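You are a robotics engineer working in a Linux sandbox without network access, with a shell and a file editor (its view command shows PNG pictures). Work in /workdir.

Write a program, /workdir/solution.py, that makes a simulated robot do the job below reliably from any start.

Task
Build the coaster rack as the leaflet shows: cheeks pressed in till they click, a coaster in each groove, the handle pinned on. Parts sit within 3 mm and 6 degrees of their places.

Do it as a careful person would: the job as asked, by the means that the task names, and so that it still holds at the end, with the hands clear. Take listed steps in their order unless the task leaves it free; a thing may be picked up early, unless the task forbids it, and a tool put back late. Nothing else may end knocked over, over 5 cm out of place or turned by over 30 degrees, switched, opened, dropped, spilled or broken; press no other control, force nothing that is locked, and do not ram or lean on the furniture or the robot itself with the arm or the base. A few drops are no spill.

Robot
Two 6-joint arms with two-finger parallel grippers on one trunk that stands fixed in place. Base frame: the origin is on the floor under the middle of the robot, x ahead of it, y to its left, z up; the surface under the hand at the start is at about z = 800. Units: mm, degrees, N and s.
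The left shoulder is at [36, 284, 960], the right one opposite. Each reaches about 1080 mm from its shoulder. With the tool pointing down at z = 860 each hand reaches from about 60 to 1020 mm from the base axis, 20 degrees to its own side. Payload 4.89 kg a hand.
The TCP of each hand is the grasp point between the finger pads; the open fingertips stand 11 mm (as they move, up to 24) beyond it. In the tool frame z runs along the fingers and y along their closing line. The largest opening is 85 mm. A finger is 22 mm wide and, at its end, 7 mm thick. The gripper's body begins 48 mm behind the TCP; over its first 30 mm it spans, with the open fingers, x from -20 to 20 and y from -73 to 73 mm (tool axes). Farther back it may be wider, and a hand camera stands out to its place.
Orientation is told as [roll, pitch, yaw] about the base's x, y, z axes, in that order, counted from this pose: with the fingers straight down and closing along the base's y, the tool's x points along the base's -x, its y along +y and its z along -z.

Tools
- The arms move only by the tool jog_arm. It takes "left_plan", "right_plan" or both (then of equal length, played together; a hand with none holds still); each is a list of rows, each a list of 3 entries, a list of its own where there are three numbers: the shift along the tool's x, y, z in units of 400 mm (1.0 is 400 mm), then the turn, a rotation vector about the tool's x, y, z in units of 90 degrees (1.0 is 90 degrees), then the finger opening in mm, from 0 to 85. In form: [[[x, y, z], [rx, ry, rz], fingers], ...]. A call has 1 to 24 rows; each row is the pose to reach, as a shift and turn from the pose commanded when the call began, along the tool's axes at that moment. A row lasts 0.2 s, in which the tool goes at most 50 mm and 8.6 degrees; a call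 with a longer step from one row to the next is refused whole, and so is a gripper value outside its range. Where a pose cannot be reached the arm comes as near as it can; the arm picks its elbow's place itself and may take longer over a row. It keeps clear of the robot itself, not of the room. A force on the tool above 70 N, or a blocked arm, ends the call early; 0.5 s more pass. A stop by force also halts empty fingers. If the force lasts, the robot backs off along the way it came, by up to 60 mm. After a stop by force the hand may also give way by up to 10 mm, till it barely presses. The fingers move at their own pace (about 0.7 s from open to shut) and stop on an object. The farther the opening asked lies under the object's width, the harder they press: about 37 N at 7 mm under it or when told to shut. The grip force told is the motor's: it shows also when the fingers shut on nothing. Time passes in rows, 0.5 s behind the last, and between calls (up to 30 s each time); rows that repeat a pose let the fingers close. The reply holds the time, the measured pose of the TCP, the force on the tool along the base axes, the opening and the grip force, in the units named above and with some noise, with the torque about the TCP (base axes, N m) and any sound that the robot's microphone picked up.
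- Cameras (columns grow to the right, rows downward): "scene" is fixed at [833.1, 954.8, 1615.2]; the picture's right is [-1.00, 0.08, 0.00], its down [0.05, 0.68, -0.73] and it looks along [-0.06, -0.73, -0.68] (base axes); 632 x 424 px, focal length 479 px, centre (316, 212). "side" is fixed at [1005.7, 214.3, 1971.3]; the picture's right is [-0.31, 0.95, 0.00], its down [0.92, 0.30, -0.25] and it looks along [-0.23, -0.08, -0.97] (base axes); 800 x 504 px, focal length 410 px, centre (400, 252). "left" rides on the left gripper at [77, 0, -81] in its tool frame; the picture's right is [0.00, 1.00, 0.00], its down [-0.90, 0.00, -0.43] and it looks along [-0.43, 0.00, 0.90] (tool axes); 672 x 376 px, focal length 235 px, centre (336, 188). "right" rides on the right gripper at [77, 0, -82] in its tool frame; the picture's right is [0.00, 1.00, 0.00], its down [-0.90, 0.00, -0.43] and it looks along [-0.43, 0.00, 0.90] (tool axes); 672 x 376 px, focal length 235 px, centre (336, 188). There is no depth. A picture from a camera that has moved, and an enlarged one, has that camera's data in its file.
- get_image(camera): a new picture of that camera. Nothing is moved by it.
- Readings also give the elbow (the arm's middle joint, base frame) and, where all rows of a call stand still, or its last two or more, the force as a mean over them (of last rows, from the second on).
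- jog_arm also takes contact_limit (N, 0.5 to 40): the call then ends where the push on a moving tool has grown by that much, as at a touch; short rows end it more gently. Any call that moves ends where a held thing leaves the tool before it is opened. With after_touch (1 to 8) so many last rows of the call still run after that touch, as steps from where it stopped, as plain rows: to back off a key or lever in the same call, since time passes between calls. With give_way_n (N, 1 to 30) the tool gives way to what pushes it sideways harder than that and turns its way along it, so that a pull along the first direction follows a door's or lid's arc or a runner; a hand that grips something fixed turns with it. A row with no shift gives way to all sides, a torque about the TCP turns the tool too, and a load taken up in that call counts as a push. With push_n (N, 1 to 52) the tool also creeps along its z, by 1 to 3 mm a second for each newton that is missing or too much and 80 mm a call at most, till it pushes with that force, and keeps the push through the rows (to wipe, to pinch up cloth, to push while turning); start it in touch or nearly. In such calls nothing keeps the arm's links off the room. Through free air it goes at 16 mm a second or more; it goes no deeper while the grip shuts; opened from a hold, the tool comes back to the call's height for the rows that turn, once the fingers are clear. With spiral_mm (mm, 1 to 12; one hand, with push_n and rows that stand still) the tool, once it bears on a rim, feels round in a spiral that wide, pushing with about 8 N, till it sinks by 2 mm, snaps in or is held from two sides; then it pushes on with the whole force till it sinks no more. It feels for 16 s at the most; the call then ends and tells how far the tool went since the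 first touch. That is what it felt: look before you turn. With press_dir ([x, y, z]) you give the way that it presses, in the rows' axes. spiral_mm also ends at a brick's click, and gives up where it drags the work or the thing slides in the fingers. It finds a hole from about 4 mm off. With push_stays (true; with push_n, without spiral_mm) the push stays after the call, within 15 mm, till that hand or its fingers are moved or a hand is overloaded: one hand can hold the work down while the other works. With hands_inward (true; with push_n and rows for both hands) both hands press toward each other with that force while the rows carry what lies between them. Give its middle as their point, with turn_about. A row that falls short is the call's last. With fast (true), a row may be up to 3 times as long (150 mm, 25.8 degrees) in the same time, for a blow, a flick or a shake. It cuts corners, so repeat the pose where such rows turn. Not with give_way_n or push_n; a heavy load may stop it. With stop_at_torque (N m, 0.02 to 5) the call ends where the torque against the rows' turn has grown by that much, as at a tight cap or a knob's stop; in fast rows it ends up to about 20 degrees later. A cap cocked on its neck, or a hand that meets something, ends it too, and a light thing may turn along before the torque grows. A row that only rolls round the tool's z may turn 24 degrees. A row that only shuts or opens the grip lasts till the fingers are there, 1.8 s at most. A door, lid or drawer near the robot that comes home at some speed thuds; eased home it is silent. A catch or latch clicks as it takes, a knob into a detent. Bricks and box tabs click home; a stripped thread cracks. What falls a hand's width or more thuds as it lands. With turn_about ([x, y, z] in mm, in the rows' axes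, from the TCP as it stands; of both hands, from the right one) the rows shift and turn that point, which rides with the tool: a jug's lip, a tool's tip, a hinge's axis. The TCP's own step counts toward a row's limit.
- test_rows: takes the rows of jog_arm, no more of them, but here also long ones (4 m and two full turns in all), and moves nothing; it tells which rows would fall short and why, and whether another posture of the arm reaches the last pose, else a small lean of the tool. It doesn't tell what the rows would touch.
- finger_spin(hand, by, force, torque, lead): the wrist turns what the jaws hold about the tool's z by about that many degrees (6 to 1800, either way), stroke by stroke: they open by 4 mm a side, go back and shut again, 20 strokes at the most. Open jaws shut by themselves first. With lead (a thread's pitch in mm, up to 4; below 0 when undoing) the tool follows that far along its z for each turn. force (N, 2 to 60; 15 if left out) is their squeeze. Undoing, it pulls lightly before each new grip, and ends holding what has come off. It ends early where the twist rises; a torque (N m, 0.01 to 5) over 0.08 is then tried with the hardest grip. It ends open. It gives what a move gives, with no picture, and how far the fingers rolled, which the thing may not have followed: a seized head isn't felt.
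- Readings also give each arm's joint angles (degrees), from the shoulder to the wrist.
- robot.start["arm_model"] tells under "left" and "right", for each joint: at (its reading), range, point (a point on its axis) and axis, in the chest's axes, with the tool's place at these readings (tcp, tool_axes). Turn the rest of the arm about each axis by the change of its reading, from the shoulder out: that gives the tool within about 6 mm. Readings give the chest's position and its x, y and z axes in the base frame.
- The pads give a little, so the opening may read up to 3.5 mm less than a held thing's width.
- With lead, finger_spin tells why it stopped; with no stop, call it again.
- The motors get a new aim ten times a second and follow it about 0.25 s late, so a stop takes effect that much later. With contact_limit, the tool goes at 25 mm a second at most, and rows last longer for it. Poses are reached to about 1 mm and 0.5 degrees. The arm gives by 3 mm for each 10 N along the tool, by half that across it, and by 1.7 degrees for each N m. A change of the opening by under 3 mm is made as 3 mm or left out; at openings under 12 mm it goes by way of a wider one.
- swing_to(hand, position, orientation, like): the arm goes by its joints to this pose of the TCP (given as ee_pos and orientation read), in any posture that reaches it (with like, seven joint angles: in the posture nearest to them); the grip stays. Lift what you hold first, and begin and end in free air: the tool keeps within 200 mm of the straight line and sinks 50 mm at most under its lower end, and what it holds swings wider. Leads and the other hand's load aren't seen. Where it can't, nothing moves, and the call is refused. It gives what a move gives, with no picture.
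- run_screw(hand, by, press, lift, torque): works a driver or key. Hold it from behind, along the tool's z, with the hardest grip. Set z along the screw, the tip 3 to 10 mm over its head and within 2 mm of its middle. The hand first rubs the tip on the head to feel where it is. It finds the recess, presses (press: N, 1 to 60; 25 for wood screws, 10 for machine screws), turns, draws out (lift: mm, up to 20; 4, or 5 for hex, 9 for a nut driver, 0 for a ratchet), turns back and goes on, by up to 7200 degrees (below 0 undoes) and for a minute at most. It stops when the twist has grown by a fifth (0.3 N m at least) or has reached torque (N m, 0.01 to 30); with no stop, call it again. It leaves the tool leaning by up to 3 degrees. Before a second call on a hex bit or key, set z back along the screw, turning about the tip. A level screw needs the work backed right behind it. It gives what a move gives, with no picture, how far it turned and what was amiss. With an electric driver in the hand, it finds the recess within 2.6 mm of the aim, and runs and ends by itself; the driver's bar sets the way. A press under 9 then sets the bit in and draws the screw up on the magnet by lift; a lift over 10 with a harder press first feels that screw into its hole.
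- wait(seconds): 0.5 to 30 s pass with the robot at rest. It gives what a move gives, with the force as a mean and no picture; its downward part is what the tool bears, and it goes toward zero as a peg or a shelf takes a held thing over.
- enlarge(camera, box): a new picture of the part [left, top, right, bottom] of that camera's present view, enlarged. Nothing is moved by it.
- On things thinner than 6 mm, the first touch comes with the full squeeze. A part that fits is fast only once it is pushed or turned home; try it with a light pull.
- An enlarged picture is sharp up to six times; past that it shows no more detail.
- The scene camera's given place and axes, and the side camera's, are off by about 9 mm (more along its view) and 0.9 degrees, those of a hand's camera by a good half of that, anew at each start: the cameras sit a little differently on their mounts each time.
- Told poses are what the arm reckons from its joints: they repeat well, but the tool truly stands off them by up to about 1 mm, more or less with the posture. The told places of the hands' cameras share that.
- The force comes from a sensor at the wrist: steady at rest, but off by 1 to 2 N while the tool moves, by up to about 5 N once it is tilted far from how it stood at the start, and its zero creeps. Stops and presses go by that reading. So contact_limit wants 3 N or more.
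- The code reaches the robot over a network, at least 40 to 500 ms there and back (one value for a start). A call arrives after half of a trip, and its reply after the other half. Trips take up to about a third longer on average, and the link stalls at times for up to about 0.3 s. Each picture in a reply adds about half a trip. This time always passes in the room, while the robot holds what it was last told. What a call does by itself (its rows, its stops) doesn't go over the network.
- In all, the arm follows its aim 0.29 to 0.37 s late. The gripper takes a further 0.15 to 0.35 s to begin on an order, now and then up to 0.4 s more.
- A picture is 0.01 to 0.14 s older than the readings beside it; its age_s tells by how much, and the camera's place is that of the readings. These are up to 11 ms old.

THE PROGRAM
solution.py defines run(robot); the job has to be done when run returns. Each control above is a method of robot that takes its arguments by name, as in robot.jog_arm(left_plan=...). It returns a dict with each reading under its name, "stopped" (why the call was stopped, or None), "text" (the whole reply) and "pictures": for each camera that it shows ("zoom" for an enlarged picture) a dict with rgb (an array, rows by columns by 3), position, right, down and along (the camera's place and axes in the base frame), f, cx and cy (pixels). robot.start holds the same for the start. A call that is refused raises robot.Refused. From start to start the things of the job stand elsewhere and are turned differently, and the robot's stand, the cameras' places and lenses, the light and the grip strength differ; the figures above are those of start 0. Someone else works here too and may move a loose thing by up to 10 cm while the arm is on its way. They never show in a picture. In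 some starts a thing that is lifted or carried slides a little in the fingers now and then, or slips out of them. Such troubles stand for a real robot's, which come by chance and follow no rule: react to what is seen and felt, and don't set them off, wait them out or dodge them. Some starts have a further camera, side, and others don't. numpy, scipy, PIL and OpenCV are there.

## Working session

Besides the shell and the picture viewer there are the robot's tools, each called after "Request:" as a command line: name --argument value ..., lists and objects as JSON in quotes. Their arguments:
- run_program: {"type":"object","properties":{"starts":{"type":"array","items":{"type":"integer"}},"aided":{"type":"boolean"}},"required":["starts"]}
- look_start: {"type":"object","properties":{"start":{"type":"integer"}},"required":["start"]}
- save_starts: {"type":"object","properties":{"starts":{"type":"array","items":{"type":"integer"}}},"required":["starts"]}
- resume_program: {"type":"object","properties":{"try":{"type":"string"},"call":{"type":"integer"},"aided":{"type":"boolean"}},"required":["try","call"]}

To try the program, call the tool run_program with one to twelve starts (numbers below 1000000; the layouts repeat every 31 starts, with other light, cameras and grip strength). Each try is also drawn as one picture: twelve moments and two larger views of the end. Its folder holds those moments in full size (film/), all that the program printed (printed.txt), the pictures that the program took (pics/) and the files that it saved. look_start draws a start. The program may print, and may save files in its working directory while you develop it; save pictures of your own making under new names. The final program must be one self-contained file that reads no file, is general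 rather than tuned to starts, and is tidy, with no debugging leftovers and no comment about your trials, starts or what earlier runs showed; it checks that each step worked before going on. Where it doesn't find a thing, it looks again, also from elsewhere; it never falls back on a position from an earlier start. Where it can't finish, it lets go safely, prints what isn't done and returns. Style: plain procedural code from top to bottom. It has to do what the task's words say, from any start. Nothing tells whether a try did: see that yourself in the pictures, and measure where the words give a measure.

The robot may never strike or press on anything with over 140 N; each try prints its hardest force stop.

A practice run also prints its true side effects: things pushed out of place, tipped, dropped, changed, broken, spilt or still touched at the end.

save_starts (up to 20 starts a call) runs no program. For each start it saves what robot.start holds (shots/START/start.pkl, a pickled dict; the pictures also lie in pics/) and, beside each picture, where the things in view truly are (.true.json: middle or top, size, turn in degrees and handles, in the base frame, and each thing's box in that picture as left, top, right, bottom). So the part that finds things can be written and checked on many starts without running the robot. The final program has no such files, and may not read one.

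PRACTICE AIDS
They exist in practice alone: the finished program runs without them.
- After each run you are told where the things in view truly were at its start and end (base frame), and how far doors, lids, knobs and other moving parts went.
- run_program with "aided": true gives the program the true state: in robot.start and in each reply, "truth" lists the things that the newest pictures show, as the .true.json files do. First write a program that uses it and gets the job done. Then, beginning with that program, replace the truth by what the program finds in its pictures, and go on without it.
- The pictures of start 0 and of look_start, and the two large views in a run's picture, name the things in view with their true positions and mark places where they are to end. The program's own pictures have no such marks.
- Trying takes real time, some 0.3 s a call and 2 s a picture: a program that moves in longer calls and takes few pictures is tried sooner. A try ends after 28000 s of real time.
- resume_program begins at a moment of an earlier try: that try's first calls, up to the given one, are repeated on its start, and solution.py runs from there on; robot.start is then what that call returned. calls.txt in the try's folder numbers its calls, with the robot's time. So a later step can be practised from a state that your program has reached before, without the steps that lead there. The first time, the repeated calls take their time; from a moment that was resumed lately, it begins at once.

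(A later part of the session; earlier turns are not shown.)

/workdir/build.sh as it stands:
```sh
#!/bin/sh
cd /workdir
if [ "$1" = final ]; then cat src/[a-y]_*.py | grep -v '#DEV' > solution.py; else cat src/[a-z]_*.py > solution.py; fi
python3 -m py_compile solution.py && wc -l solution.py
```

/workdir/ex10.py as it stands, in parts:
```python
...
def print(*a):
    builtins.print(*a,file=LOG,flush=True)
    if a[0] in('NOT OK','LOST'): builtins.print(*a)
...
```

Request:
run_program --starts '[316,317,332,326,338,319,324,327,314,323]' --aided true

```text
start 316: the program ran to its end; ended at 765 s after 402 calls; force stops 0; side effects: none; picture: runs/053_start316/film.png
truly, at the start (base frame, mm): oiled coaster middle [911.0, 141.0, 859.0], turned -135.0 degrees; oiled coaster middle [886.0, 115.0, 859.0], turned -135.0 degrees; oiled coaster middle [861.0, 90.0, 859.0], turned -135.0 degrees; oiled coaster middle [835.0, 64.0, 859.0], turned -135.0 degrees; tusk pin middle [644.0, -209.0, 816.0], turned 24.0 degrees; tusk pin middle [514.0, -249.0, 816.0], turned 88.0 degrees; rack handle middle [767.0, -95.0, 822.0], turned -135.0 degrees; rack cheek middle [611.0, -160.0, 884.0], turned -135.0 degrees; rack cheek middle [577.0, -194.0, 884.0], turned -135.0 degrees; clamp pad middle [667.0, -361.0, 830.0], slid to -0.0 (shut 0.0, open 30.0); press platen middle [819.0, -385.0, 946.0], slid to -0.0 (shut 0.0, open 70.0); rack foot middle [701.0, -30.0, 819.0], turned -135.0 degrees; rack kit board middle [721.0, -49.0, 811.0], turned -135.0 degrees; black suction head middle [642.0, -564.0, 885.0], turned -135.0 degrees; grooved pine coaster middle [746.0, -484.0, 864.0], turned -135.0 degrees; transfer pusher middle [680.0, -565.0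, 873.0], slid to -0.0 (shut 0.0, open 122.0)
truly, at the end (base frame, mm): oiled coaster middle [712.0, -19.0, 864.0], turned -135.0 degrees; oiled coaster middle [691.0, -40.0, 864.0], turned -135.0 degrees; oiled coaster middle [733.0, 3.0, 864.0], turned -135.0 degrees; oiled coaster middle [670.0, -61.0, 864.0], turned -135.0 degrees; tusk pin middle [762.0, 31.0, 945.0], turned 45.0 degrees; tusk pin middle [642.0, -89.0, 945.0], turned -135.0 degrees; rack handle middle [702.0, -29.0, 935.0], turned -135.0 degrees; rack cheek middle [758.0, 27.0, 890.0], turned -135.0 degrees; rack cheek middle [646.0, -85.0, 890.0], turned -135.0 degrees; rack foot middle [702.0, -29.0, 819.0], turned -135.0 degrees; rack kit board middle [721.0, -50.0, 811.0], turned -135.0 degrees; pine blank middle [968.0, -123.0, 834.0], turned -133.0 degrees; pine blank middle [968.0, -123.0, 822.0], turned -133.0 degrees; press platen middle [819.0, -385.0, 946.0], slid to -0.0 (shut 0.0, open 70.0); pine blank middle [968.0, -124.0, 810.0], turned -135.0 degrees; blue parts box middle [1008.0, -81.0, 822.0], turned -135.0 degrees
truly, parts that move: clamp pad slides from 0 (shut) to 30 (open) mm: -0 at the start, -0 to -0 on the way, -0 at the end; press platen slides from 0 (shut) to 70 (open) mm: -0 at the start, -0 to -0 on the way, -0 at the end; transfer pusher slides from 0 (shut) to 122 (open) mm: -0 at the start, -0 to -0 on the way, -0 at the end; fittings drawer slides from 0 (shut) to 340 (open) mm: 0 at the start, 0 to 0 on the way, 0 at the end; packing drawer slides from 0 (shut) to 340 (open) mm: 0 at the start, 0 to 0 on the way, 0 at the end

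start 317: the program ran to its end; ended at 697 s after 395 calls; force stops 0; side effects: none; picture: runs/053_start317/film.png
truly, at the start (base frame, mm): oiled coaster middle [876.0, 106.0, 859.0], turned -135.0 degrees; oiled coaster middle [851.0, 80.0, 859.0], turned -135.0 degrees; oiled coaster middle [825.0, 55.0, 859.0], turned -135.0 degrees; oiled coaster middle [800.0, 29.0, 859.0], turned -135.0 degrees; tusk pin middle [429.0, -241.0, 816.0], turned 117.0 degrees; tusk pin middle [489.0, -413.0, 807.0], turned 121.0 degrees; rack handle middle [741.0, -148.0, 822.0], turned 66.0 degrees; rack cheek middle [576.0, -195.0, 884.0], turned -135.0 degrees; rack cheek middle [542.0, -229.0, 884.0], turned -135.0 degrees; clamp pad middle [631.0, -397.0, 830.0], slid to -0.0 (shut 0.0, open 30.0); rack foot middle [666.0, -65.0, 819.0], turned -135.0 degrees; rack kit board middle [686.0, -85.0, 811.0], turned -135.0 degrees; clear acrylic offcut middle [382.0, -529.0, 755.0], turned -153.0 degrees
truly, at the end (base frame, mm): oiled coaster middle [676.0, -55.0, 864.0], turned -135.0 degrees; oiled coaster middle [656.0, -76.0, 864.0], turned -135.0 degrees; oiled coaster middle [697.0, -34.0, 864.0], turned -135.0 degrees; oiled coaster middle [635.0, -98.0, 864.0], turned -135.0 degrees; tusk pin middle [606.0, -126.0, 945.0], turned -135.0 degrees; tusk pin middle [725.0, -6.0, 945.0], turned 45.0 degrees; rack handle middle [666.0, -66.0, 935.0], turned 45.0 degrees; rack cheek middle [722.0, -10.0, 890.0], turned -135.0 degrees; rack cheek middle [610.0, -122.0, 890.0], turned -135.0 degrees; rack foot middle [666.0, -66.0, 819.0], turned -135.0 degrees; rack kit board middle [686.0, -85.0, 811.0], turned -135.0 degrees; pine blank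 middle [933.0, -159.0, 834.0], turned -133.0 degrees; pine blank middle [932.0, -158.0, 822.0], turned -133.0 degrees; press platen middle [784.0, -420.0, 946.0], slid to -0.0 (shut 0.0, open 70.0); blue parts box middle [972.0, -116.0, 822.0], turned -135.0 degrees; clamp pad middle [631.0, -397.0, 830.0], slid to -0.0 (shut 0.0, open 30.0)
truly, parts that move: clamp pad slides from 0 (shut) to 30 (open) mm: -0 at the start, -0 to -0 on the way, -0 at the end; press platen slides from 0 (shut) to 70 (open) mm: -0 at the start, -0 to -0 on the way, -0 at the end; fittings drawer slides from 0 (shut) to 340 (open) mm: 0 at the start, 0 to 0 on the way, 0 at the end; transfer pusher slides from 0 (shut) to 122 (open) mm: -0 at the start, -0 to -0 on the way, -0 at the end; packing drawer slides from 0 (shut) to 340 (open) mm: 0 at the start, 0 to 0 on the way, 0 at the end

start 332: the program ran to its end; ended at 865 s after 491 calls; force stops 0; side effects: none; picture: runs/053_start332/film.png
truly, at the start (base frame, mm): oiled coaster middle [911.0, 141.0, 859.0], turned -135.0 degrees; oiled coaster middle [886.0, 115.0, 859.0], turned -135.0 degrees; oiled coaster middle [861.0, 90.0, 859.0], turned -135.0 degrees; oiled coaster middle [835.0, 64.0, 859.0], turned -135.0 degrees; tusk pin middle [659.0, 28.0, 812.0], turned 126.0 degrees; tusk pin middle [513.0, -235.0, 816.0], turned 27.0 degrees; rack handle middle [794.0, -87.0, 822.0], turned 69.0 degrees; rack cheek middle [611.0, -160.0, 884.0], turned -135.0 degrees; rack cheek middle [577.0, -194.0, 884.0], turned -135.0 degrees; clamp pad middle [667.0, -361.0, 830.0], slid to -0.0 (shut 0.0, open 30.0); rack foot middle [701.0, -30.0, 819.0], turned -135.0 degrees; rack kit board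 middle [721.0, -49.0, 811.0], turned -135.0 degrees; press platen middle [819.0, -385.0, 946.0], slid to -0.0 (shut 0.0, open 70.0); grooved pine coaster middle [746.0, -484.0, 864.0], turned -135.0 degrees
truly, at the end (base frame, mm): oiled coaster middle [713.0, -19.0, 864.0], turned -135.0 degrees; oiled coaster middle [691.0, -40.0, 864.0], turned -135.0 degrees; oiled coaster middle [734.0, 2.0, 864.0], turned -135.0 degrees; oiled coaster middle [669.0, -61.0, 864.0], turned -135.0 degrees; tusk pin middle [762.0, 30.0, 945.0], turned 45.0 degrees; tusk pin middle [643.0, -89.0, 945.0], turned -135.0 degrees; rack handle middle [702.0, -29.0, 935.0], turned 45.0 degrees; rack cheek middle [758.0, 26.0, 890.0], turned -135.0 degrees; rack cheek middle [646.0, -85.0, 890.0], turned -135.0 degrees; rack foot middle [702.0, -30.0, 819.0], turned -135.0 degrees; rack kit board middle [721.0, -50.0, 811.0], turned -135.0 degrees; pine blank middle [968.0, -123.0, 834.0], turned -133.0 degrees; pine blank middle [968.0, -123.0, 822.0], turned -133.0 degrees; press platen middle [819.0, -385.0, 946.0], slid to -0.0 (shut 0.0, open 70.0); pine blank middle [968.0, -124.0, 810.0], turned -135.0 degrees; blue parts box middle [1008.0, -81.0, 822.0], turned -135.0 degrees
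truly, parts that move: clamp pad slides from 0 (shut) to 30 (open) mm: -0 at the start, -0 to -0 on the way, -0 at the end; press platen slides from 0 (shut) to 70 (open) mm: -0 at the start, -0 to -0 on the way, -0 at the end; fittings drawer slides from 0 (shut) to 340 (open) mm: 0 at the start, 0 to 0 on the way, 0 at the end; transfer pusher slides from 0 (shut) to 122 (open) mm: -0 at the start, -0 to -0 on the way, -0 at the end; packing drawer slides from 0 (shut) to 340 (open) mm: 0 at the start, 0 to 0 on the way, 0 at the end

start 326: the program ran to its end; ended at 762 s after 428 calls; force stops 0; side effects: none; picture: runs/053_start326/film.png
truly, at the start (base frame, mm): oiled coaster middle [911.0, 141.0, 859.0], turned -135.0 degrees; oiled coaster middle [886.0, 115.0, 859.0], turned -135.0 degrees; oiled coaster middle [861.0, 90.0, 859.0], turned -135.0 degrees; oiled coaster middle [835.0, 65.0, 859.0], turned -135.0 degrees; tusk pin middle [481.0, -190.0, 816.0], turned -131.0 degrees; tusk pin middle [480.0, -316.0, 807.0], turned -84.0 degrees; rack handle middle [867.0, -50.0, 817.0], turned 38.0 degrees; rack cheek middle [611.0, -160.0, 884.0], turned -135.0 degrees; rack cheek middle [577.0, -194.0, 884.0], turned -135.0 degrees; clamp pad middle [667.0, -361.0, 830.0], slid to -0.0 (shut 0.0, open 30.0); rack foot middle [701.0, -30.0, 819.0], turned -135.0 degrees
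truly, at the end (base frame, mm): oiled coaster middle [712.0, -20.0, 864.0], turned -135.0 degrees; oiled coaster middle [691.0, -41.0, 864.0], turned -135.0 degrees; oiled coaster middle [732.0, 2.0, 864.0], turned -135.0 degrees; oiled coaster middle [669.0, -62.0, 864.0], turned -135.0 degrees; tusk pin middle [761.0, 29.0, 945.0], turned 45.0 degrees; tusk pin middle [641.0, -90.0, 945.0], turned -135.0 degrees; rack handle middle [701.0, -30.0, 935.0], turned 45.0 degrees; rack cheek middle [757.0, 26.0, 890.0], turned -135.0 degrees; rack cheek middle [645.0, -86.0, 890.0], turned -135.0 degrees; rack foot middle [701.0, -30.0, 819.0], turned -135.0 degrees; rack kit board middle [721.0, -49.0, 811.0], turned -135.0 degrees; pine blank middle [968.0, -123.0, 834.0], turned -133.0 degrees; pine blank middle [968.0, -123.0, 822.0], turned -133.0 degrees; press platen middle [819.0, -385.0, 946.0], slid to -0.0 (shut 0.0, open 70.0); pine blank middle [968.0, -123.0, 810.0], turned -135.0 degrees; blue parts box middle [1008.0, -81.0, 822.0], turned -135.0 degrees
truly, parts that move: clamp pad slides from 0 (shut) to 30 (open) mm: -0 at the start, -0 to -0 on the way, -0 at the end; press platen slides from 0 (shut) to 70 (open) mm: -0 at the start, -0 to -0 on the way, -0 at the end; fittings drawer slides from 0 (shut) to 340 (open) mm: 0 at the start, 0 to 0 on the way, 0 at the end; packing drawer slides from 0 (shut) to 340 (open) mm: 0 at the start, 0 to 0 on the way, 0 at the end

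start 338: the program ran to its end; ended at 713 s after 427 calls; force stops 0; side effects: none; picture: runs/053_start338/film.png
truly, at the start (base frame, mm): oiled coaster middle [911.0, 141.0, 859.0], turned -135.0 degrees; oiled coaster middle [886.0, 115.0, 859.0], turned -135.0 degrees; oiled coaster middle [861.0, 90.0, 859.0], turned -135.0 degrees; oiled coaster middle [835.0, 64.0, 859.0], turned -135.0 degrees; tusk pin middle [546.0, -200.0, 816.0], turned -44.0 degrees; tusk pin middle [516.0, -309.0, 807.0], turned -53.0 degrees; rack handle middle [761.0, -127.0, 822.0], turned 42.0 degrees; rack cheek middle [611.0, -160.0, 884.0], turned -135.0 degrees; rack cheek middle [577.0, -194.0, 884.0], turned -135.0 degrees; clamp pad middle [667.0, -361.0, 830.0], slid to -0.0 (shut 0.0, open 30.0); press platen middle [819.0, -385.0, 946.0], slid to -0.0 (shut 0.0, open 70.0); rack foot middle [701.0, -30.0, 819.0], turned -135.0 degrees; black suction head middle [642.0, -564.0, 885.0], turned -135.0 degrees; rack kit board middle [721.0, -49.0, 811.0], turned -135.0 degrees; grooved pine coaster middle [746.0, -484.0, 864.0], turned -135.0 degrees; transfer pusher middle [680.0, -565.0, 873.0], slid to -0.0 (shut 0.0, open 122.0)
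truly, at the end (base frame, mm): oiled coaster middle [712.0, -19.0, 864.0], turned -135.0 degrees; oiled coaster middle [689.0, -40.0, 864.0], turned -135.0 degrees; oiled coaster middle [733.0, 2.0, 864.0], turned -135.0 degrees; oiled coaster middle [668.0, -61.0, 864.0], turned -135.0 degrees; tusk pin middle [760.0, 30.0, 945.0], turned 45.0 degrees; tusk pin middle [641.0, -90.0, 945.0], turned -135.0 degrees; rack handle middle [700.0, -30.0, 935.0], turned 45.0 degrees; rack cheek middle [757.0, 26.0, 890.0], turned -135.0 degrees; rack cheek middle [645.0, -86.0, 890.0], turned -135.0 degrees; rack foot middle [701.0, -30.0, 819.0], turned -135.0 degrees; rack kit board middle [721.0, -50.0, 811.0], turned -135.0 degrees; pine blank middle [968.0, -123.0, 834.0], turned -133.0 degrees; pine blank middle [968.0, -123.0, 822.0], turned -133.0 degrees; press platen middle [819.0, -385.0, 946.0], slid to -0.0 (shut 0.0, open 70.0); pine blank middle [968.0, -124.0, 810.0], turned -135.0 degrees; blue parts box middle [1008.0, -81.0, 822.0], turned -135.0 degrees
truly, parts that move: clamp pad slides from 0 (shut) to 30 (open) mm: -0 at the start, -0 to -0 on the way, -0 at the end; press platen slides from 0 (shut) to 70 (open) mm: -0 at the start, -0 to -0 on the way, -0 at the end; transfer pusher slides from 0 (shut) to 122 (open) mm: -0 at the start, -0 to -0 on the way, -0 at the end; fittings drawer slides from 0 (shut) to 340 (open) mm: 0 at the start, 0 to 0 on the way, 0 at the end; packing drawer slides from 0 (shut) to 340 (open) mm: 0 at the start, 0 to 0 on the way, 0 at the end

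start 319: the program ran to its end; ended at 753 s after 444 calls; force stops 0; side effects: none; picture: runs/053_start319/film.png
truly, at the start (base frame, mm): oiled coaster middle [947.0, 176.0, 859.0], turned -135.0 degrees; oiled coaster middle [921.0, 151.0, 859.0], turned -135.0 degrees; oiled coaster middle [896.0, 125.0, 859.0], turned -135.0 degrees; oiled coaster middle [870.0, 100.0, 859.0], turned -135.0 degrees; tusk pin middle [629.0, 7.0, 807.0], turned -125.0 degrees; tusk pin middle [527.0, -287.0, 807.0], turned 114.0 degrees; rack handle middle [802.0, -59.0, 822.0], turned -135.0 degrees; rack cheek middle [646.0, -124.0, 884.0], turned -135.0 degrees; rack cheek middle [612.0, -158.0, 884.0], turned -135.0 degrees; clamp pad middle [702.0, -326.0, 830.0], slid to -0.0 (shut 0.0, open 30.0); rack foot middle [737.0, 6.0, 819.0], turned -135.0 degrees; rack kit board middle [757.0, -14.0, 811.0], turned -135.0 degrees; press platen middle [854.0, -349.0, 946.0], slid to -0.0 (shut 0.0, open 70.0); black suction head middle [677.0, -529.0, 885.0], turned -135.0 degrees; grooved pine coaster middle [781.0, -448.0, 864.0], turned -135.0 degrees; cork scrap middle [580.0, -562.0, 879.0], turned -135.0 degrees
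truly, at the end (base frame, mm): oiled coaster middle [747.0, 16.0, 864.0], turned -135.0 degrees; oiled coaster middle [726.0, -5.0, 864.0], turned -135.0 degrees; oiled coaster middle [769.0, 37.0, 864.0], turned -135.0 degrees; oiled coaster middle [705.0, -26.0, 864.0], turned -135.0 degrees; tusk pin middle [676.0, -55.0, 945.0], turned -135.0 degrees; tusk pin middle [796.0, 64.0, 945.0], turned 45.0 degrees; rack handle middle [736.0, 5.0, 935.0], turned -135.0 degrees; rack cheek middle [792.0, 61.0, 890.0], turned -135.0 degrees; rack cheek middle [681.0, -51.0, 890.0], turned -135.0 degrees; rack foot middle [737.0, 5.0, 819.0], turned -135.0 degrees; rack kit board middle [757.0, -14.0, 811.0], turned -135.0 degrees; pine blank middle [1004.0, -88.0, 834.0], turned -133.0 degrees; pine blank middle [1003.0, -88.0, 822.0], turned -133.0 degrees; pine blank middle [1003.0, -88.0, 810.0], turned -135.0 degrees; press platen middle [854.0, -349.0, 946.0], slid to -0.0 (shut 0.0, open 70.0); blue parts box middle [1043.0, -46.0, 822.0], turned -135.0 degrees
truly, parts that move: clamp pad slides from 0 (shut) to 30 (open) mm: -0 at the start, -0 to -0 on the way, -0 at the end; press platen slides from 0 (shut) to 70 (open) mm: -0 at the start, -0 to -0 on the way, -0 at the end; fittings drawer slides from 0 (shut) to 340 (open) mm: 0 at the start, 0 to 0 on the way, 0 at the end; transfer pusher slides from 0 (shut) to 122 (open) mm: -0 at the start, -0 to -0 on the way, -0 at the end; packing drawer slides from 0 (shut) to 340 (open) mm: 0 at the start, 0 to 0 on the way, 0 at the end

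start 324: the program ran to its end; ended at 719 s after 402 calls; force stops 0; side effects: none; picture: runs/053_start324/film.png
truly, at the start (base frame, mm): oiled coaster middle [947.0, 176.0, 859.0], turned -135.0 degrees; oiled coaster middle [921.0, 151.0, 859.0], turned -135.0 degrees; oiled coaster middle [896.0, 125.0, 859.0], turned -135.0 degrees; oiled coaster middle [870.0, 100.0, 859.0], turned -135.0 degrees; tusk pin middle [573.0, -40.0, 811.0], turned -66.0 degrees; tusk pin middle [622.0, -280.0, 815.0], turned -157.0 degrees; rack handle middle [802.0, -59.0, 822.0], turned -135.0 degrees; rack cheek middle [646.0, -124.0, 884.0], turned -135.0 degrees; rack cheek middle [612.0, -158.0, 884.0], turned -135.0 degrees; clamp pad middle [702.0, -326.0, 830.0], slid to -0.0 (shut 0.0, open 30.0); cork scrap middle [580.0, -562.0, 879.0], turned -135.0 degrees; black suction head middle [677.0, -529.0, 885.0], turned -135.0 degrees; press platen middle [854.0, -349.0, 946.0], slid to -0.0 (shut 0.0, open 70.0); short grey plastic strip middle [496.0, -522.0, 808.0], turned -135.0 degrees; cork scrap middle [593.0, -577.0, 879.0], turned -135.0 degrees; clear acrylic offcut middle [453.0, -458.0, 755.0], turned -153.0 degrees
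truly, at the end (base frame, mm): oiled coaster middle [747.0, 15.0, 864.0], turned -135.0 degrees; oiled coaster middle [726.0, -6.0, 864.0], turned -134.0 degrees; oiled coaster middle [769.0, 37.0, 864.0], turned -135.0 degrees; oiled coaster middle [705.0, -27.0, 864.0], turned -134.0 degrees; tusk pin middle [796.0, 65.0, 945.0], turned 45.0 degrees; tusk pin middle [676.0, -55.0, 945.0], turned -135.0 degrees; rack handle middle [736.0, 5.0, 935.0], turned -135.0 degrees; rack cheek middle [792.0, 61.0, 890.0], turned -135.0 degrees; rack cheek middle [681.0, -51.0, 890.0], turned -135.0 degrees; rack foot middle [736.0, 5.0, 819.0], turned -135.0 degrees; rack kit board middle [757.0, -14.0, 811.0], turned -135.0 degrees; pine blank middle [1004.0, -88.0, 834.0], turned -133.0 degrees; pine blank middle [1003.0, -88.0, 822.0], turned -133.0 degrees; press platen middle [854.0, -349.0, 946.0], slid to -0.0 (shut 0.0, open 70.0); blue parts box middle [1043.0, -46.0, 822.0], turned -135.0 degrees; clamp pad middle [702.0, -326.0, 830.0], slid to -0.0 (shut 0.0, open 30.0)
truly, parts that move: clamp pad slides from 0 (shut) to 30 (open) mm: -0 at the start, -0 to -0 on the way, -0 at the end; press platen slides from 0 (shut) to 70 (open) mm: -0 at the start, -0 to -0 on the way, -0 at the end; fittings drawer slides from 0 (shut) to 340 (open) mm: 0 at the start, 0 to 0 on the way, 0 at the end; transfer pusher slides from 0 (shut) to 122 (open) mm: -0 at the start, -0 to -0 on the way, -0 at the end; packing drawer slides from 0 (shut) to 340 (open) mm: 0 at the start, 0 to 0 on the way, 0 at the end

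start 327: the program ran to its end; ended at 829 s after 419 calls; force stops 0; side effects: none; picture: runs/053_start327/film.png
truly, at the start (base frame, mm): oiled coaster middle [947.0, 176.0, 859.0], turned -135.0 degrees; oiled coaster middle [921.0, 151.0, 859.0], turned -135.0 degrees; oiled coaster middle [896.0, 125.0, 859.0], turned -135.0 degrees; oiled coaster middle [870.0, 100.0, 859.0], turned -135.0 degrees; tusk pin middle [546.0, -119.0, 816.0], turned 121.0 degrees; tusk pin middle [554.0, -211.0, 816.0], turned -83.0 degrees; rack handle middle [774.0, -58.0, 822.0], turned -136.0 degrees; rack cheek middle [646.0, -124.0, 884.0], turned -135.0 degrees; rack cheek middle [612.0, -158.0, 884.0], turned -135.0 degrees; clamp pad middle [702.0, -326.0, 830.0], slid to -0.0 (shut 0.0, open 30.0); short grey plastic strip middle [496.0, -522.0, 808.0], turned -135.0 degrees; cork scrap middle [580.0, -562.0, 879.0], turned -135.0 degrees; clear acrylic offcut middle [453.0, -458.0, 755.0], turned -153.0 degrees; black suction head middle [677.0, -529.0, 885.0], turned -135.0 degrees; cork scrap middle [593.0, -577.0, 879.0], turned -135.0 degrees; grey plastic plate middle [521.0, -549.0, 807.0], turned -135.0 degrees
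truly, at the end (base frame, mm): oiled coaster middle [747.0, 16.0, 864.0], turned -135.0 degrees; oiled coaster middle [726.0, -5.0, 864.0], turned -135.0 degrees; oiled coaster middle [768.0, 37.0, 864.0], turned -135.0 degrees; oiled coaster middle [705.0, -27.0, 864.0], turned -135.0 degrees; tusk pin middle [796.0, 65.0, 945.0], turned 45.0 degrees; tusk pin middle [676.0, -55.0, 945.0], turned -135.0 degrees; rack handle middle [736.0, 5.0, 935.0], turned -135.0 degrees; rack cheek middle [792.0, 61.0, 890.0], turned -135.0 degrees; rack cheek middle [681.0, -51.0, 890.0], turned -135.0 degrees; rack foot middle [737.0, 5.0, 819.0], turned -135.0 degrees; rack kit board middle [757.0, -14.0, 811.0], turned -135.0 degrees; pine blank middle [1004.0, -88.0, 834.0], turned -133.0 degrees; pine blank middle [1003.0, -88.0, 822.0], turned -133.0 degrees; pine blank middle [1003.0, -88.0, 810.0], turned -135.0 degrees; press platen middle [854.0, -349.0, 946.0], slid to -0.0 (shut 0.0, open 70.0); blue parts box middle [1043.0, -46.0, 822.0], turned -135.0 degrees
truly, parts that move: clamp pad slides from 0 (shut) to 30 (open) mm: -0 at the start, -0 to -0 on the way, -0 at the end; press platen slides from 0 (shut) to 70 (open) mm: -0 at the start, -0 to -0 on the way, -0 at the end; fittings drawer slides from 0 (shut) to 340 (open) mm: 0 at the start, 0 to 0 on the way, 0 at the end; transfer pusher slides from 0 (shut) to 122 (open) mm: -0 at the start, -0 to -0 on the way, -0 at the end; packing drawer slides from 0 (shut) to 340 (open) mm: 0 at the start, 0 to 0 on the way, 0 at the end

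start 314: the program ran to its end; ended at 676 s after 378 calls; force stops 0; side effects: none; picture: runs/053_start314/film.png
truly, at the start (base frame, mm): oiled coaster middle [947.0, 247.0, 859.0], turned -135.0 degrees; oiled coaster middle [921.0, 221.0, 859.0], turned -135.0 degrees; oiled coaster middle [896.0, 196.0, 859.0], turned -135.0 degrees; oiled coaster middle [870.0, 170.0, 859.0], turned -135.0 degrees; tusk pin middle [479.0, -44.0, 807.0], turned -107.0 degrees; tusk pin middle [641.0, -208.0, 811.0], turned -11.0 degrees; rack handle middle [812.0, -6.0, 822.0], turned -154.0 degrees; rack cheek middle [646.0, -54.0, 884.0], turned -135.0 degrees; rack cheek middle [612.0, -88.0, 884.0], turned -135.0 degrees; clamp pad middle [702.0, -255.0, 830.0], slid to -0.0 (shut 0.0, open 30.0); clear acrylic offcut middle [453.0, -387.0, 755.0], turned -153.0 degrees; short grey plastic strip middle [496.0, -451.0, 808.0], turned -135.0 degrees; cork scrap middle [580.0, -491.0, 879.0], turned -135.0 degrees; grey plastic plate middle [521.0, -478.0, 807.0], turned -135.0 degrees; long grey plastic bar middle [452.0, -496.0, 809.0], turned -135.0 degrees; cork scrap middle [593.0, -506.0, 879.0], turned -135.0 degrees
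truly, at the end (base frame, mm): oiled coaster middle [747.0, 87.0, 864.0], turned -135.0 degrees; oiled coaster middle [725.0, 66.0, 864.0], turned -135.0 degrees; oiled coaster middle [767.0, 108.0, 864.0], turned -135.0 degrees; oiled coaster middle [704.0, 44.0, 864.0], turned -135.0 degrees; tusk pin middle [676.0, 16.0, 945.0], turned -135.0 degrees; tusk pin middle [795.0, 136.0, 945.0], turned 45.0 degrees; rack handle middle [736.0, 76.0, 935.0], turned -135.0 degrees; rack cheek middle [792.0, 132.0, 890.0], turned -135.0 degrees; rack cheek middle [680.0, 20.0, 890.0], turned -135.0 degrees; rack foot middle [736.0, 76.0, 819.0], turned -135.0 degrees; rack kit board middle [757.0, 57.0, 811.0], turned -135.0 degrees; pine blank middle [1004.0, -17.0, 834.0], turned -133.0 degrees; pine blank middle [1003.0, -17.0, 822.0], turned -133.0 degrees; press platen middle [854.0, -279.0, 946.0], slid to -0.0 (shut 0.0, open 70.0); pine blank middle [1003.0, -17.0, 810.0], turned -135.0 degrees; blue parts box middle [1043.0, 25.0, 822.0], turned -135.0 degrees
truly, parts that move: clamp pad slides from 0 (shut) to 30 (open) mm: -0 at the start, -0 to -0 on the way, -0 at the end; press platen slides from 0 (shut) to 70 (open) mm: -0 at the start, -0 to -0 on the way, -0 at the end; fittings drawer slides from 0 (shut) to 340 (open) mm: 0 at the start, 0 to 0 on the way, 0 at the end; transfer pusher slides from 0 (shut) to 122 (open) mm: -0 at the start, -0 to -0 on the way, -0 at the end; packing drawer slides from 0 (shut) to 340 (open) mm: 0 at the start, 0 to 0 on the way, 0 at the end

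start 323: the program ran to its end; ended at 874 s after 470 calls; force stops 0; side effects: none; picture: runs/053_start323/film.png
truly, at the start (base frame, mm): oiled coaster middle [911.0, 212.0, 859.0], turned -135.0 degrees; oiled coaster middle [886.0, 186.0, 859.0], turned -135.0 degrees; oiled coaster middle [861.0, 161.0, 859.0], turned -135.0 degrees; oiled coaster middle [835.0, 135.0, 859.0], turned -135.0 degrees; tusk pin middle [616.0, 45.0, 815.0], turned -108.0 degrees; tusk pin middle [495.0, -207.0, 811.0], turned 55.0 degrees; rack handle middle [735.0, -116.0, 814.0], turned 44.0 degrees; rack cheek middle [611.0, -89.0, 884.0], turned -135.0 degrees; rack cheek middle [577.0, -123.0, 884.0], turned -135.0 degrees; clamp pad middle [667.0, -291.0, 830.0], slid to -0.0 (shut 0.0, open 30.0); rack foot middle [701.0, 41.0, 819.0], turned -135.0 degrees; rack kit board middle [721.0, 21.0, 811.0], turned -135.0 degrees; clear acrylic offcut middle [417.0, -423.0, 755.0], turned -153.0 degrees; short grey plastic strip middle [461.0, -486.0, 808.0], turned -135.0 degrees; press platen middle [819.0, -314.0, 946.0], slid to -0.0 (shut 0.0, open 70.0); black suction head middle [642.0, -494.0, 885.0], turned -135.0 degrees
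truly, at the end (base frame, mm): oiled coaster middle [711.0, 51.0, 864.0], turned -135.0 degrees; oiled coaster middle [691.0, 30.0, 864.0], turned -135.0 degrees; oiled coaster middle [733.0, 73.0, 864.0], turned -135.0 degrees; oiled coaster middle [668.0, 10.0, 864.0], turned -135.0 degrees; tusk pin middle [640.0, -19.0, 945.0], turned -135.0 degrees; tusk pin middle [761.0, 100.0, 945.0], turned 45.0 degrees; rack handle middle [701.0, 41.0, 935.0], turned 45.0 degrees; rack cheek middle [757.0, 97.0, 890.0], turned -135.0 degrees; rack cheek middle [645.0, -15.0, 890.0], turned -135.0 degrees; rack foot middle [701.0, 41.0, 819.0], turned -135.0 degrees; rack kit board middle [721.0, 21.0, 811.0], turned -135.0 degrees; pine blank middle [968.0, -52.0, 834.0], turned -133.0 degrees; pine blank middle [968.0, -52.0, 822.0], turned -133.0 degrees; press platen middle [819.0, -314.0, 946.0], slid to -0.0 (shut 0.0, open 70.0); pine blank middle [968.0, -53.0, 810.0], turned -135.0 degrees; blue parts box middle [1008.0, -10.0, 822.0], turned -135.0 degrees
truly, parts that move: clamp pad slides from 0 (shut) to 30 (open) mm: -0 at the start, -0 to -0 on the way, -0 at the end; press platen slides from 0 (shut) to 70 (open) mm: -0 at the start, -0 to -0 on the way, -0 at the end; fittings drawer slides from 0 (shut) to 340 (open) mm: 0 at the start, 0 to 0 on the way, 0 at the end; transfer pusher slides from 0 (shut) to 122 (open) mm: -0 at the start, -0 to -0 on the way, -0 at the end; packing drawer slides from 0 (shut) to 340 (open) mm: 0 at the start, 0 to 0 on the way, 0 at the end
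```

```bash
cd /workdir; for d in runs/053_*; do echo $d $(grep -c SNAG $d/log.txt) snags $(grep -c MISSED $d/log.txt) missed $(grep -c LOST $d/log.txt) lost $(grep -c 'leaning?' $d/log.txt) lean $(grep -c ' slide ' $d/log.txt) recentre "$(tail -1 $d/log.txt)" $(cat $d/printed.txt); done; grep -h "way coaster" runs/053_*/log.txt | python3 -c "
import sys,ast
print(max(max(p[2] for p in ast.literal_eval(l.split('coaster ')[1])) for l in sys.stdin))"; grep -H "SNAG\|LOST\|MISSED\|leaning\|slid?" runs/053_*/log.txt | sed 's/runs.053_start//; s/.log.txt//' | cut -c1-150
```

```text
runs/053_start314 1 snags 0 missed 0 lost 0 lean 0 recentre  673.9 VERDICT ok [0.2, 0.2, 1.0, 0.7, 0.9, 0.6, 0.0, 0.9, 0.5]
runs/053_start316 0 snags 0 missed 0 lost 0 lean 0 recentre  762.4 VERDICT ok [0.2, 0.2, 1.0, 1.0, 0.7, 0.6, 0.0, 0.5, 0.5]
runs/053_start317 2 snags 0 missed 0 lost 0 lean 0 recentre  695.6 VERDICT ok [0.2, 0.2, 1.0, 0.9, 1.0, 1.0, 0.0, 0.9, 0.5]
runs/053_start319 1 snags 0 missed 1 lost 0 lean 0 recentre  751.9 VERDICT ok [0.9, 0.2, 0.6, 0.9, 0.9, 1.0, 1.0, 1.1, 1.3]
runs/053_start323 1 snags 0 missed 0 lost 0 lean 0 recentre  871.8 VERDICT ok [0.2, 0.2, 0.6, 1.0, 0.9, 1.5, 0.0, 0.9, 1.3]
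runs/053_start324 0 snags 1 missed 0 lost 0 lean 0 recentre  717.4 VERDICT ok [0.2, 0.9, 1.3, 0.9, 0.9, 1.0, 0.0, 0.5, 0.5]
runs/053_start326 2 snags 0 missed 1 lost 0 lean 1 recentre  760.6 VERDICT ok [0.2, 0.2, 1.0, 0.9, 0.9, 0.6, 0.0, 0.9, 0.5]
runs/053_start327 0 snags 0 missed 0 lost 0 lean 0 recentre  826.5 VERDICT ok [0.9, 0.2, 1.0, 0.9, 0.9, 0.6, 1.0, 0.9, 1.3]
runs/053_start332 0 snags 0 missed 0 lost 0 lean 3 recentre  862.8 VERDICT ok [0.2, 0.9, 0.6, 0.7, 0.9, 1.5, 1.0, 0.5, 1.1]
runs/053_start338 0 snags 0 missed 0 lost 0 lean 0 recentre  711.2 VERDICT ok [0.2, 0.2, 0.6, 0.7, 1.6, 1.5, 1.0, 0.9, 0.5]
101
314: 322.3 SNAG False [ 0.6 -0.2  0.   0. ] [-129.4   87.6   68.2]
314: 324.4 slid? [ 4.  -0.2 11.   0.1  0.   0.1] 0.89 @[-136.7   82.6   69. ] y-0 t0 TRUE d[-0.9 -0.6  0.8] y0 t0
316: 464.8 slid? [-0.6 -0.1  0.3 -0.   4.5  0.1] 0.82 @[-14.7 -29.3  83.5] y-0 t5 TRUE d[-0.7 -0.1 -0.1] y0 t5
317: 196.5 slid? [12.7  0.9 19.5 -0.2 -1.4  0. ] 0.87 @[-160.1   19.3   58.9] y0 t1 TRUE d[ 0.7 -3.8  1.1] y-0 t0
317: 196.5 SNAG True [-0.9  0.8 -0.2  0. ] [-160.    19.3   58.8]
317: 283.3 slid? [-0.6  0.2  0.9  0.1  7.3 -0.1] 0.83 @[-33.7 -17.2  81.3] y0 t7 TRUE d[ 0.8 -0.7 -0.3] y1 t7
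317: 283.3 SNAG True [ 0.9 -0.2  0.3  0. ] [-33.1 -18.   81. ]
319:  79.3 SNAG False [  0.9   0.6  -0.1 -43.8] [14.5 54.  32. ]
319:  79.3 LOST handle @[14.5 54.8 35.8] y-0 t0 TRUE d[ -1.4  13.6 -13.5] y0 t0
323: 154.9 SNAG False [-4.2 -1.2  1.7  0. ] [298.  -83.   30.7]
324: 542.0 MISSED pin 0.47 0.0
326: 122.9 SNAG False [-1.5  0.9 -0.1  0.3] [148.1  -0.  105.1]
326: 124.5 slid? [-0.8 -1.  14.   0.6 -0.6 -0.1] 0.88 @[156.5   0.3  91.1] y-0 t0 TRUE d[-1.5  0.4 -0.7] y0 t0
326: 412.4 SNAG False [0.3 0.5 0.2 0.3] [-264.9    0.    80.6]
326: 414.0 slid? [13.5  0.2 15.2 -1.5  0.5  0.3] 0.86 @[-268.9   -6.5   60.8] y1 t1 TRUE d[-1.  -0.7  0.6] y0 t1
326: 455.4 slid? [ 1.  -0.2 -1.2  1.2  3.7 -0.3] 0.9 @[-12.9 -33.7  85. ] y-0 t4 TRUE d[-1.1  1.2 -0.6] y-1 t4
326: 538.4 LOST handle @[-38.7  70.1  70.6] y0 t0 TRUE d[ -4.2  -0.1 -48.2] y-180 t0
```

```bash
cd /workdir; ./build.sh final; cp solution.py sol_054_final.py; cp -r src src_v7; grep -n "DEV\|note(\|pickle\|open(\|truth\|print(" solution.py; awk 'length>120' solution.py | wc -l; python3 -m pyflakes solution.py 2>/dev/null; sed -n 1,22p solution.py; diff sol_047_final.py solution.py
```

```text
1621 solution.py
1617:        print(f'Stopped: {trouble}. Not fitted:', ', '.join(part.kind.name for part in job.parts if not part.done))
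0
"""Builds the coaster rack: cheeks, coasters, handle and pins, in the leaflet's order.

The left arm does the work while the right one keeps out of the way. Its camera
finds the kit, and models of the parts are fitted to the edges in its pictures.
Each part is measured before it is taken, in the fingers and at its place, and
is found and taken anew where it has slid, fallen or been moved.

Poses are 4 x 4 matrices in millimetres. Once the kit is found, they count from
the middle of its board.
"""
import functools
import itertools
from types import SimpleNamespace

import cv2
import numpy as np
from scipy.ndimage import maximum_filter1d
from scipy.optimize import least_squares
from scipy.sparse import coo_matrix
from scipy.sparse.csgraph import dijkstra
from scipy.spatial.transform import Rotation

791a792,799
> def stretching(job, kind, pose, goal, hold):
>     """What it costs to reach, with this hold, the low lane behind the rack by which a coaster gets round a cheek."""
>     if kind is not COASTER_KIND or pose[0, 3] > -95:
>         return 0
>     wrist = place(shifted(goal, ((pose - goal)[0, 3] / 2, 120, 22)) @ hold.pose, [0, 0, -242])
>     return max(0, norm(wrist - shoulder(job)) - 870) / 8
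> 
> 
810c818,819
<                 ends[number, which] = crowding(room, place(goal @ hold.pose, hand_cloud(kind.width + 4)))
---
>                 ends[number, which] = (crowding(room, place(goal @ hold.pose, hand_cloud(kind.width + 4)))
>                                        + stretching(job, kind, pose, goal, hold))
957a967,973
> def leaning(kind, near):
>     """Poses round there of a part that stands on edge: upright or leaning, on top of something or down in a slot."""
>     return [frame(*near[:2, 3], floor, heading_of(near)) @ frame(x, y, pitch=pitch) @ frame(z=-kind.cloud[:, 2].min())
>             for x in (0, -11, 11, -22, 22) for y in (0, -10, 10) for pitch in (0, 16, -16, 32, -32)
>             for floor in (13, 25)]
> 
> 
973c989,990
<     for near in colour_places(job, part, views, frame(*part.pose[:2, 3]), (40, 40))[:1]:
---
>     nears = colour_places(job, part, views, frame(*part.pose[:2, 3]), (40, 40))[:1]
>     for near in nears:
979a997,1003
>     if kind.stands and support < .65:
>         starts = [start for near in [part.pose] + nears for start in leaning(kind, near)]
>         fallen, better = best_fit(job, views, kind.shape, starts, [8, 8, 8, 12, 12, 8], (8, 6, 5, 4, 3, 2, 1.5, 1, .7),
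>                                   blockers, enough=.8)
>         others = [other.pose for other in job.parts if other is not part and other.pose is not None]
>         if better > .7 and all(gap(fallen, other)[0] > 15 for other in others):
>             pose, support = fallen, better
1244c1268,1270
<     hover = raised(job, plan.tool @ frame(z=-25), plan.tool[2, 3] + 54)
---
>     leans = kind.stands and abs(plan.tool[2, 1]) > .1
>     back = frame(z=-40 if leans else -25)
>     hover = raised(job, plan.tool @ back, plan.tool[2, 3] + 54)
1253c1279
<     if jog(job, [tool @ frame(z=-25), tool @ frame(z=-8)], step=5, hold=0, contact_limit=6):
---
>     if jog(job, [tool @ back, tool @ frame(z=-8)], step=5, hold=0, contact_limit=6):
1260c1286
<     jog(job, [tool @ frame(z=-25), hover], step=10, free=True)
---
>     jog(job, [tool @ back, hover], step=10, free=True)
```

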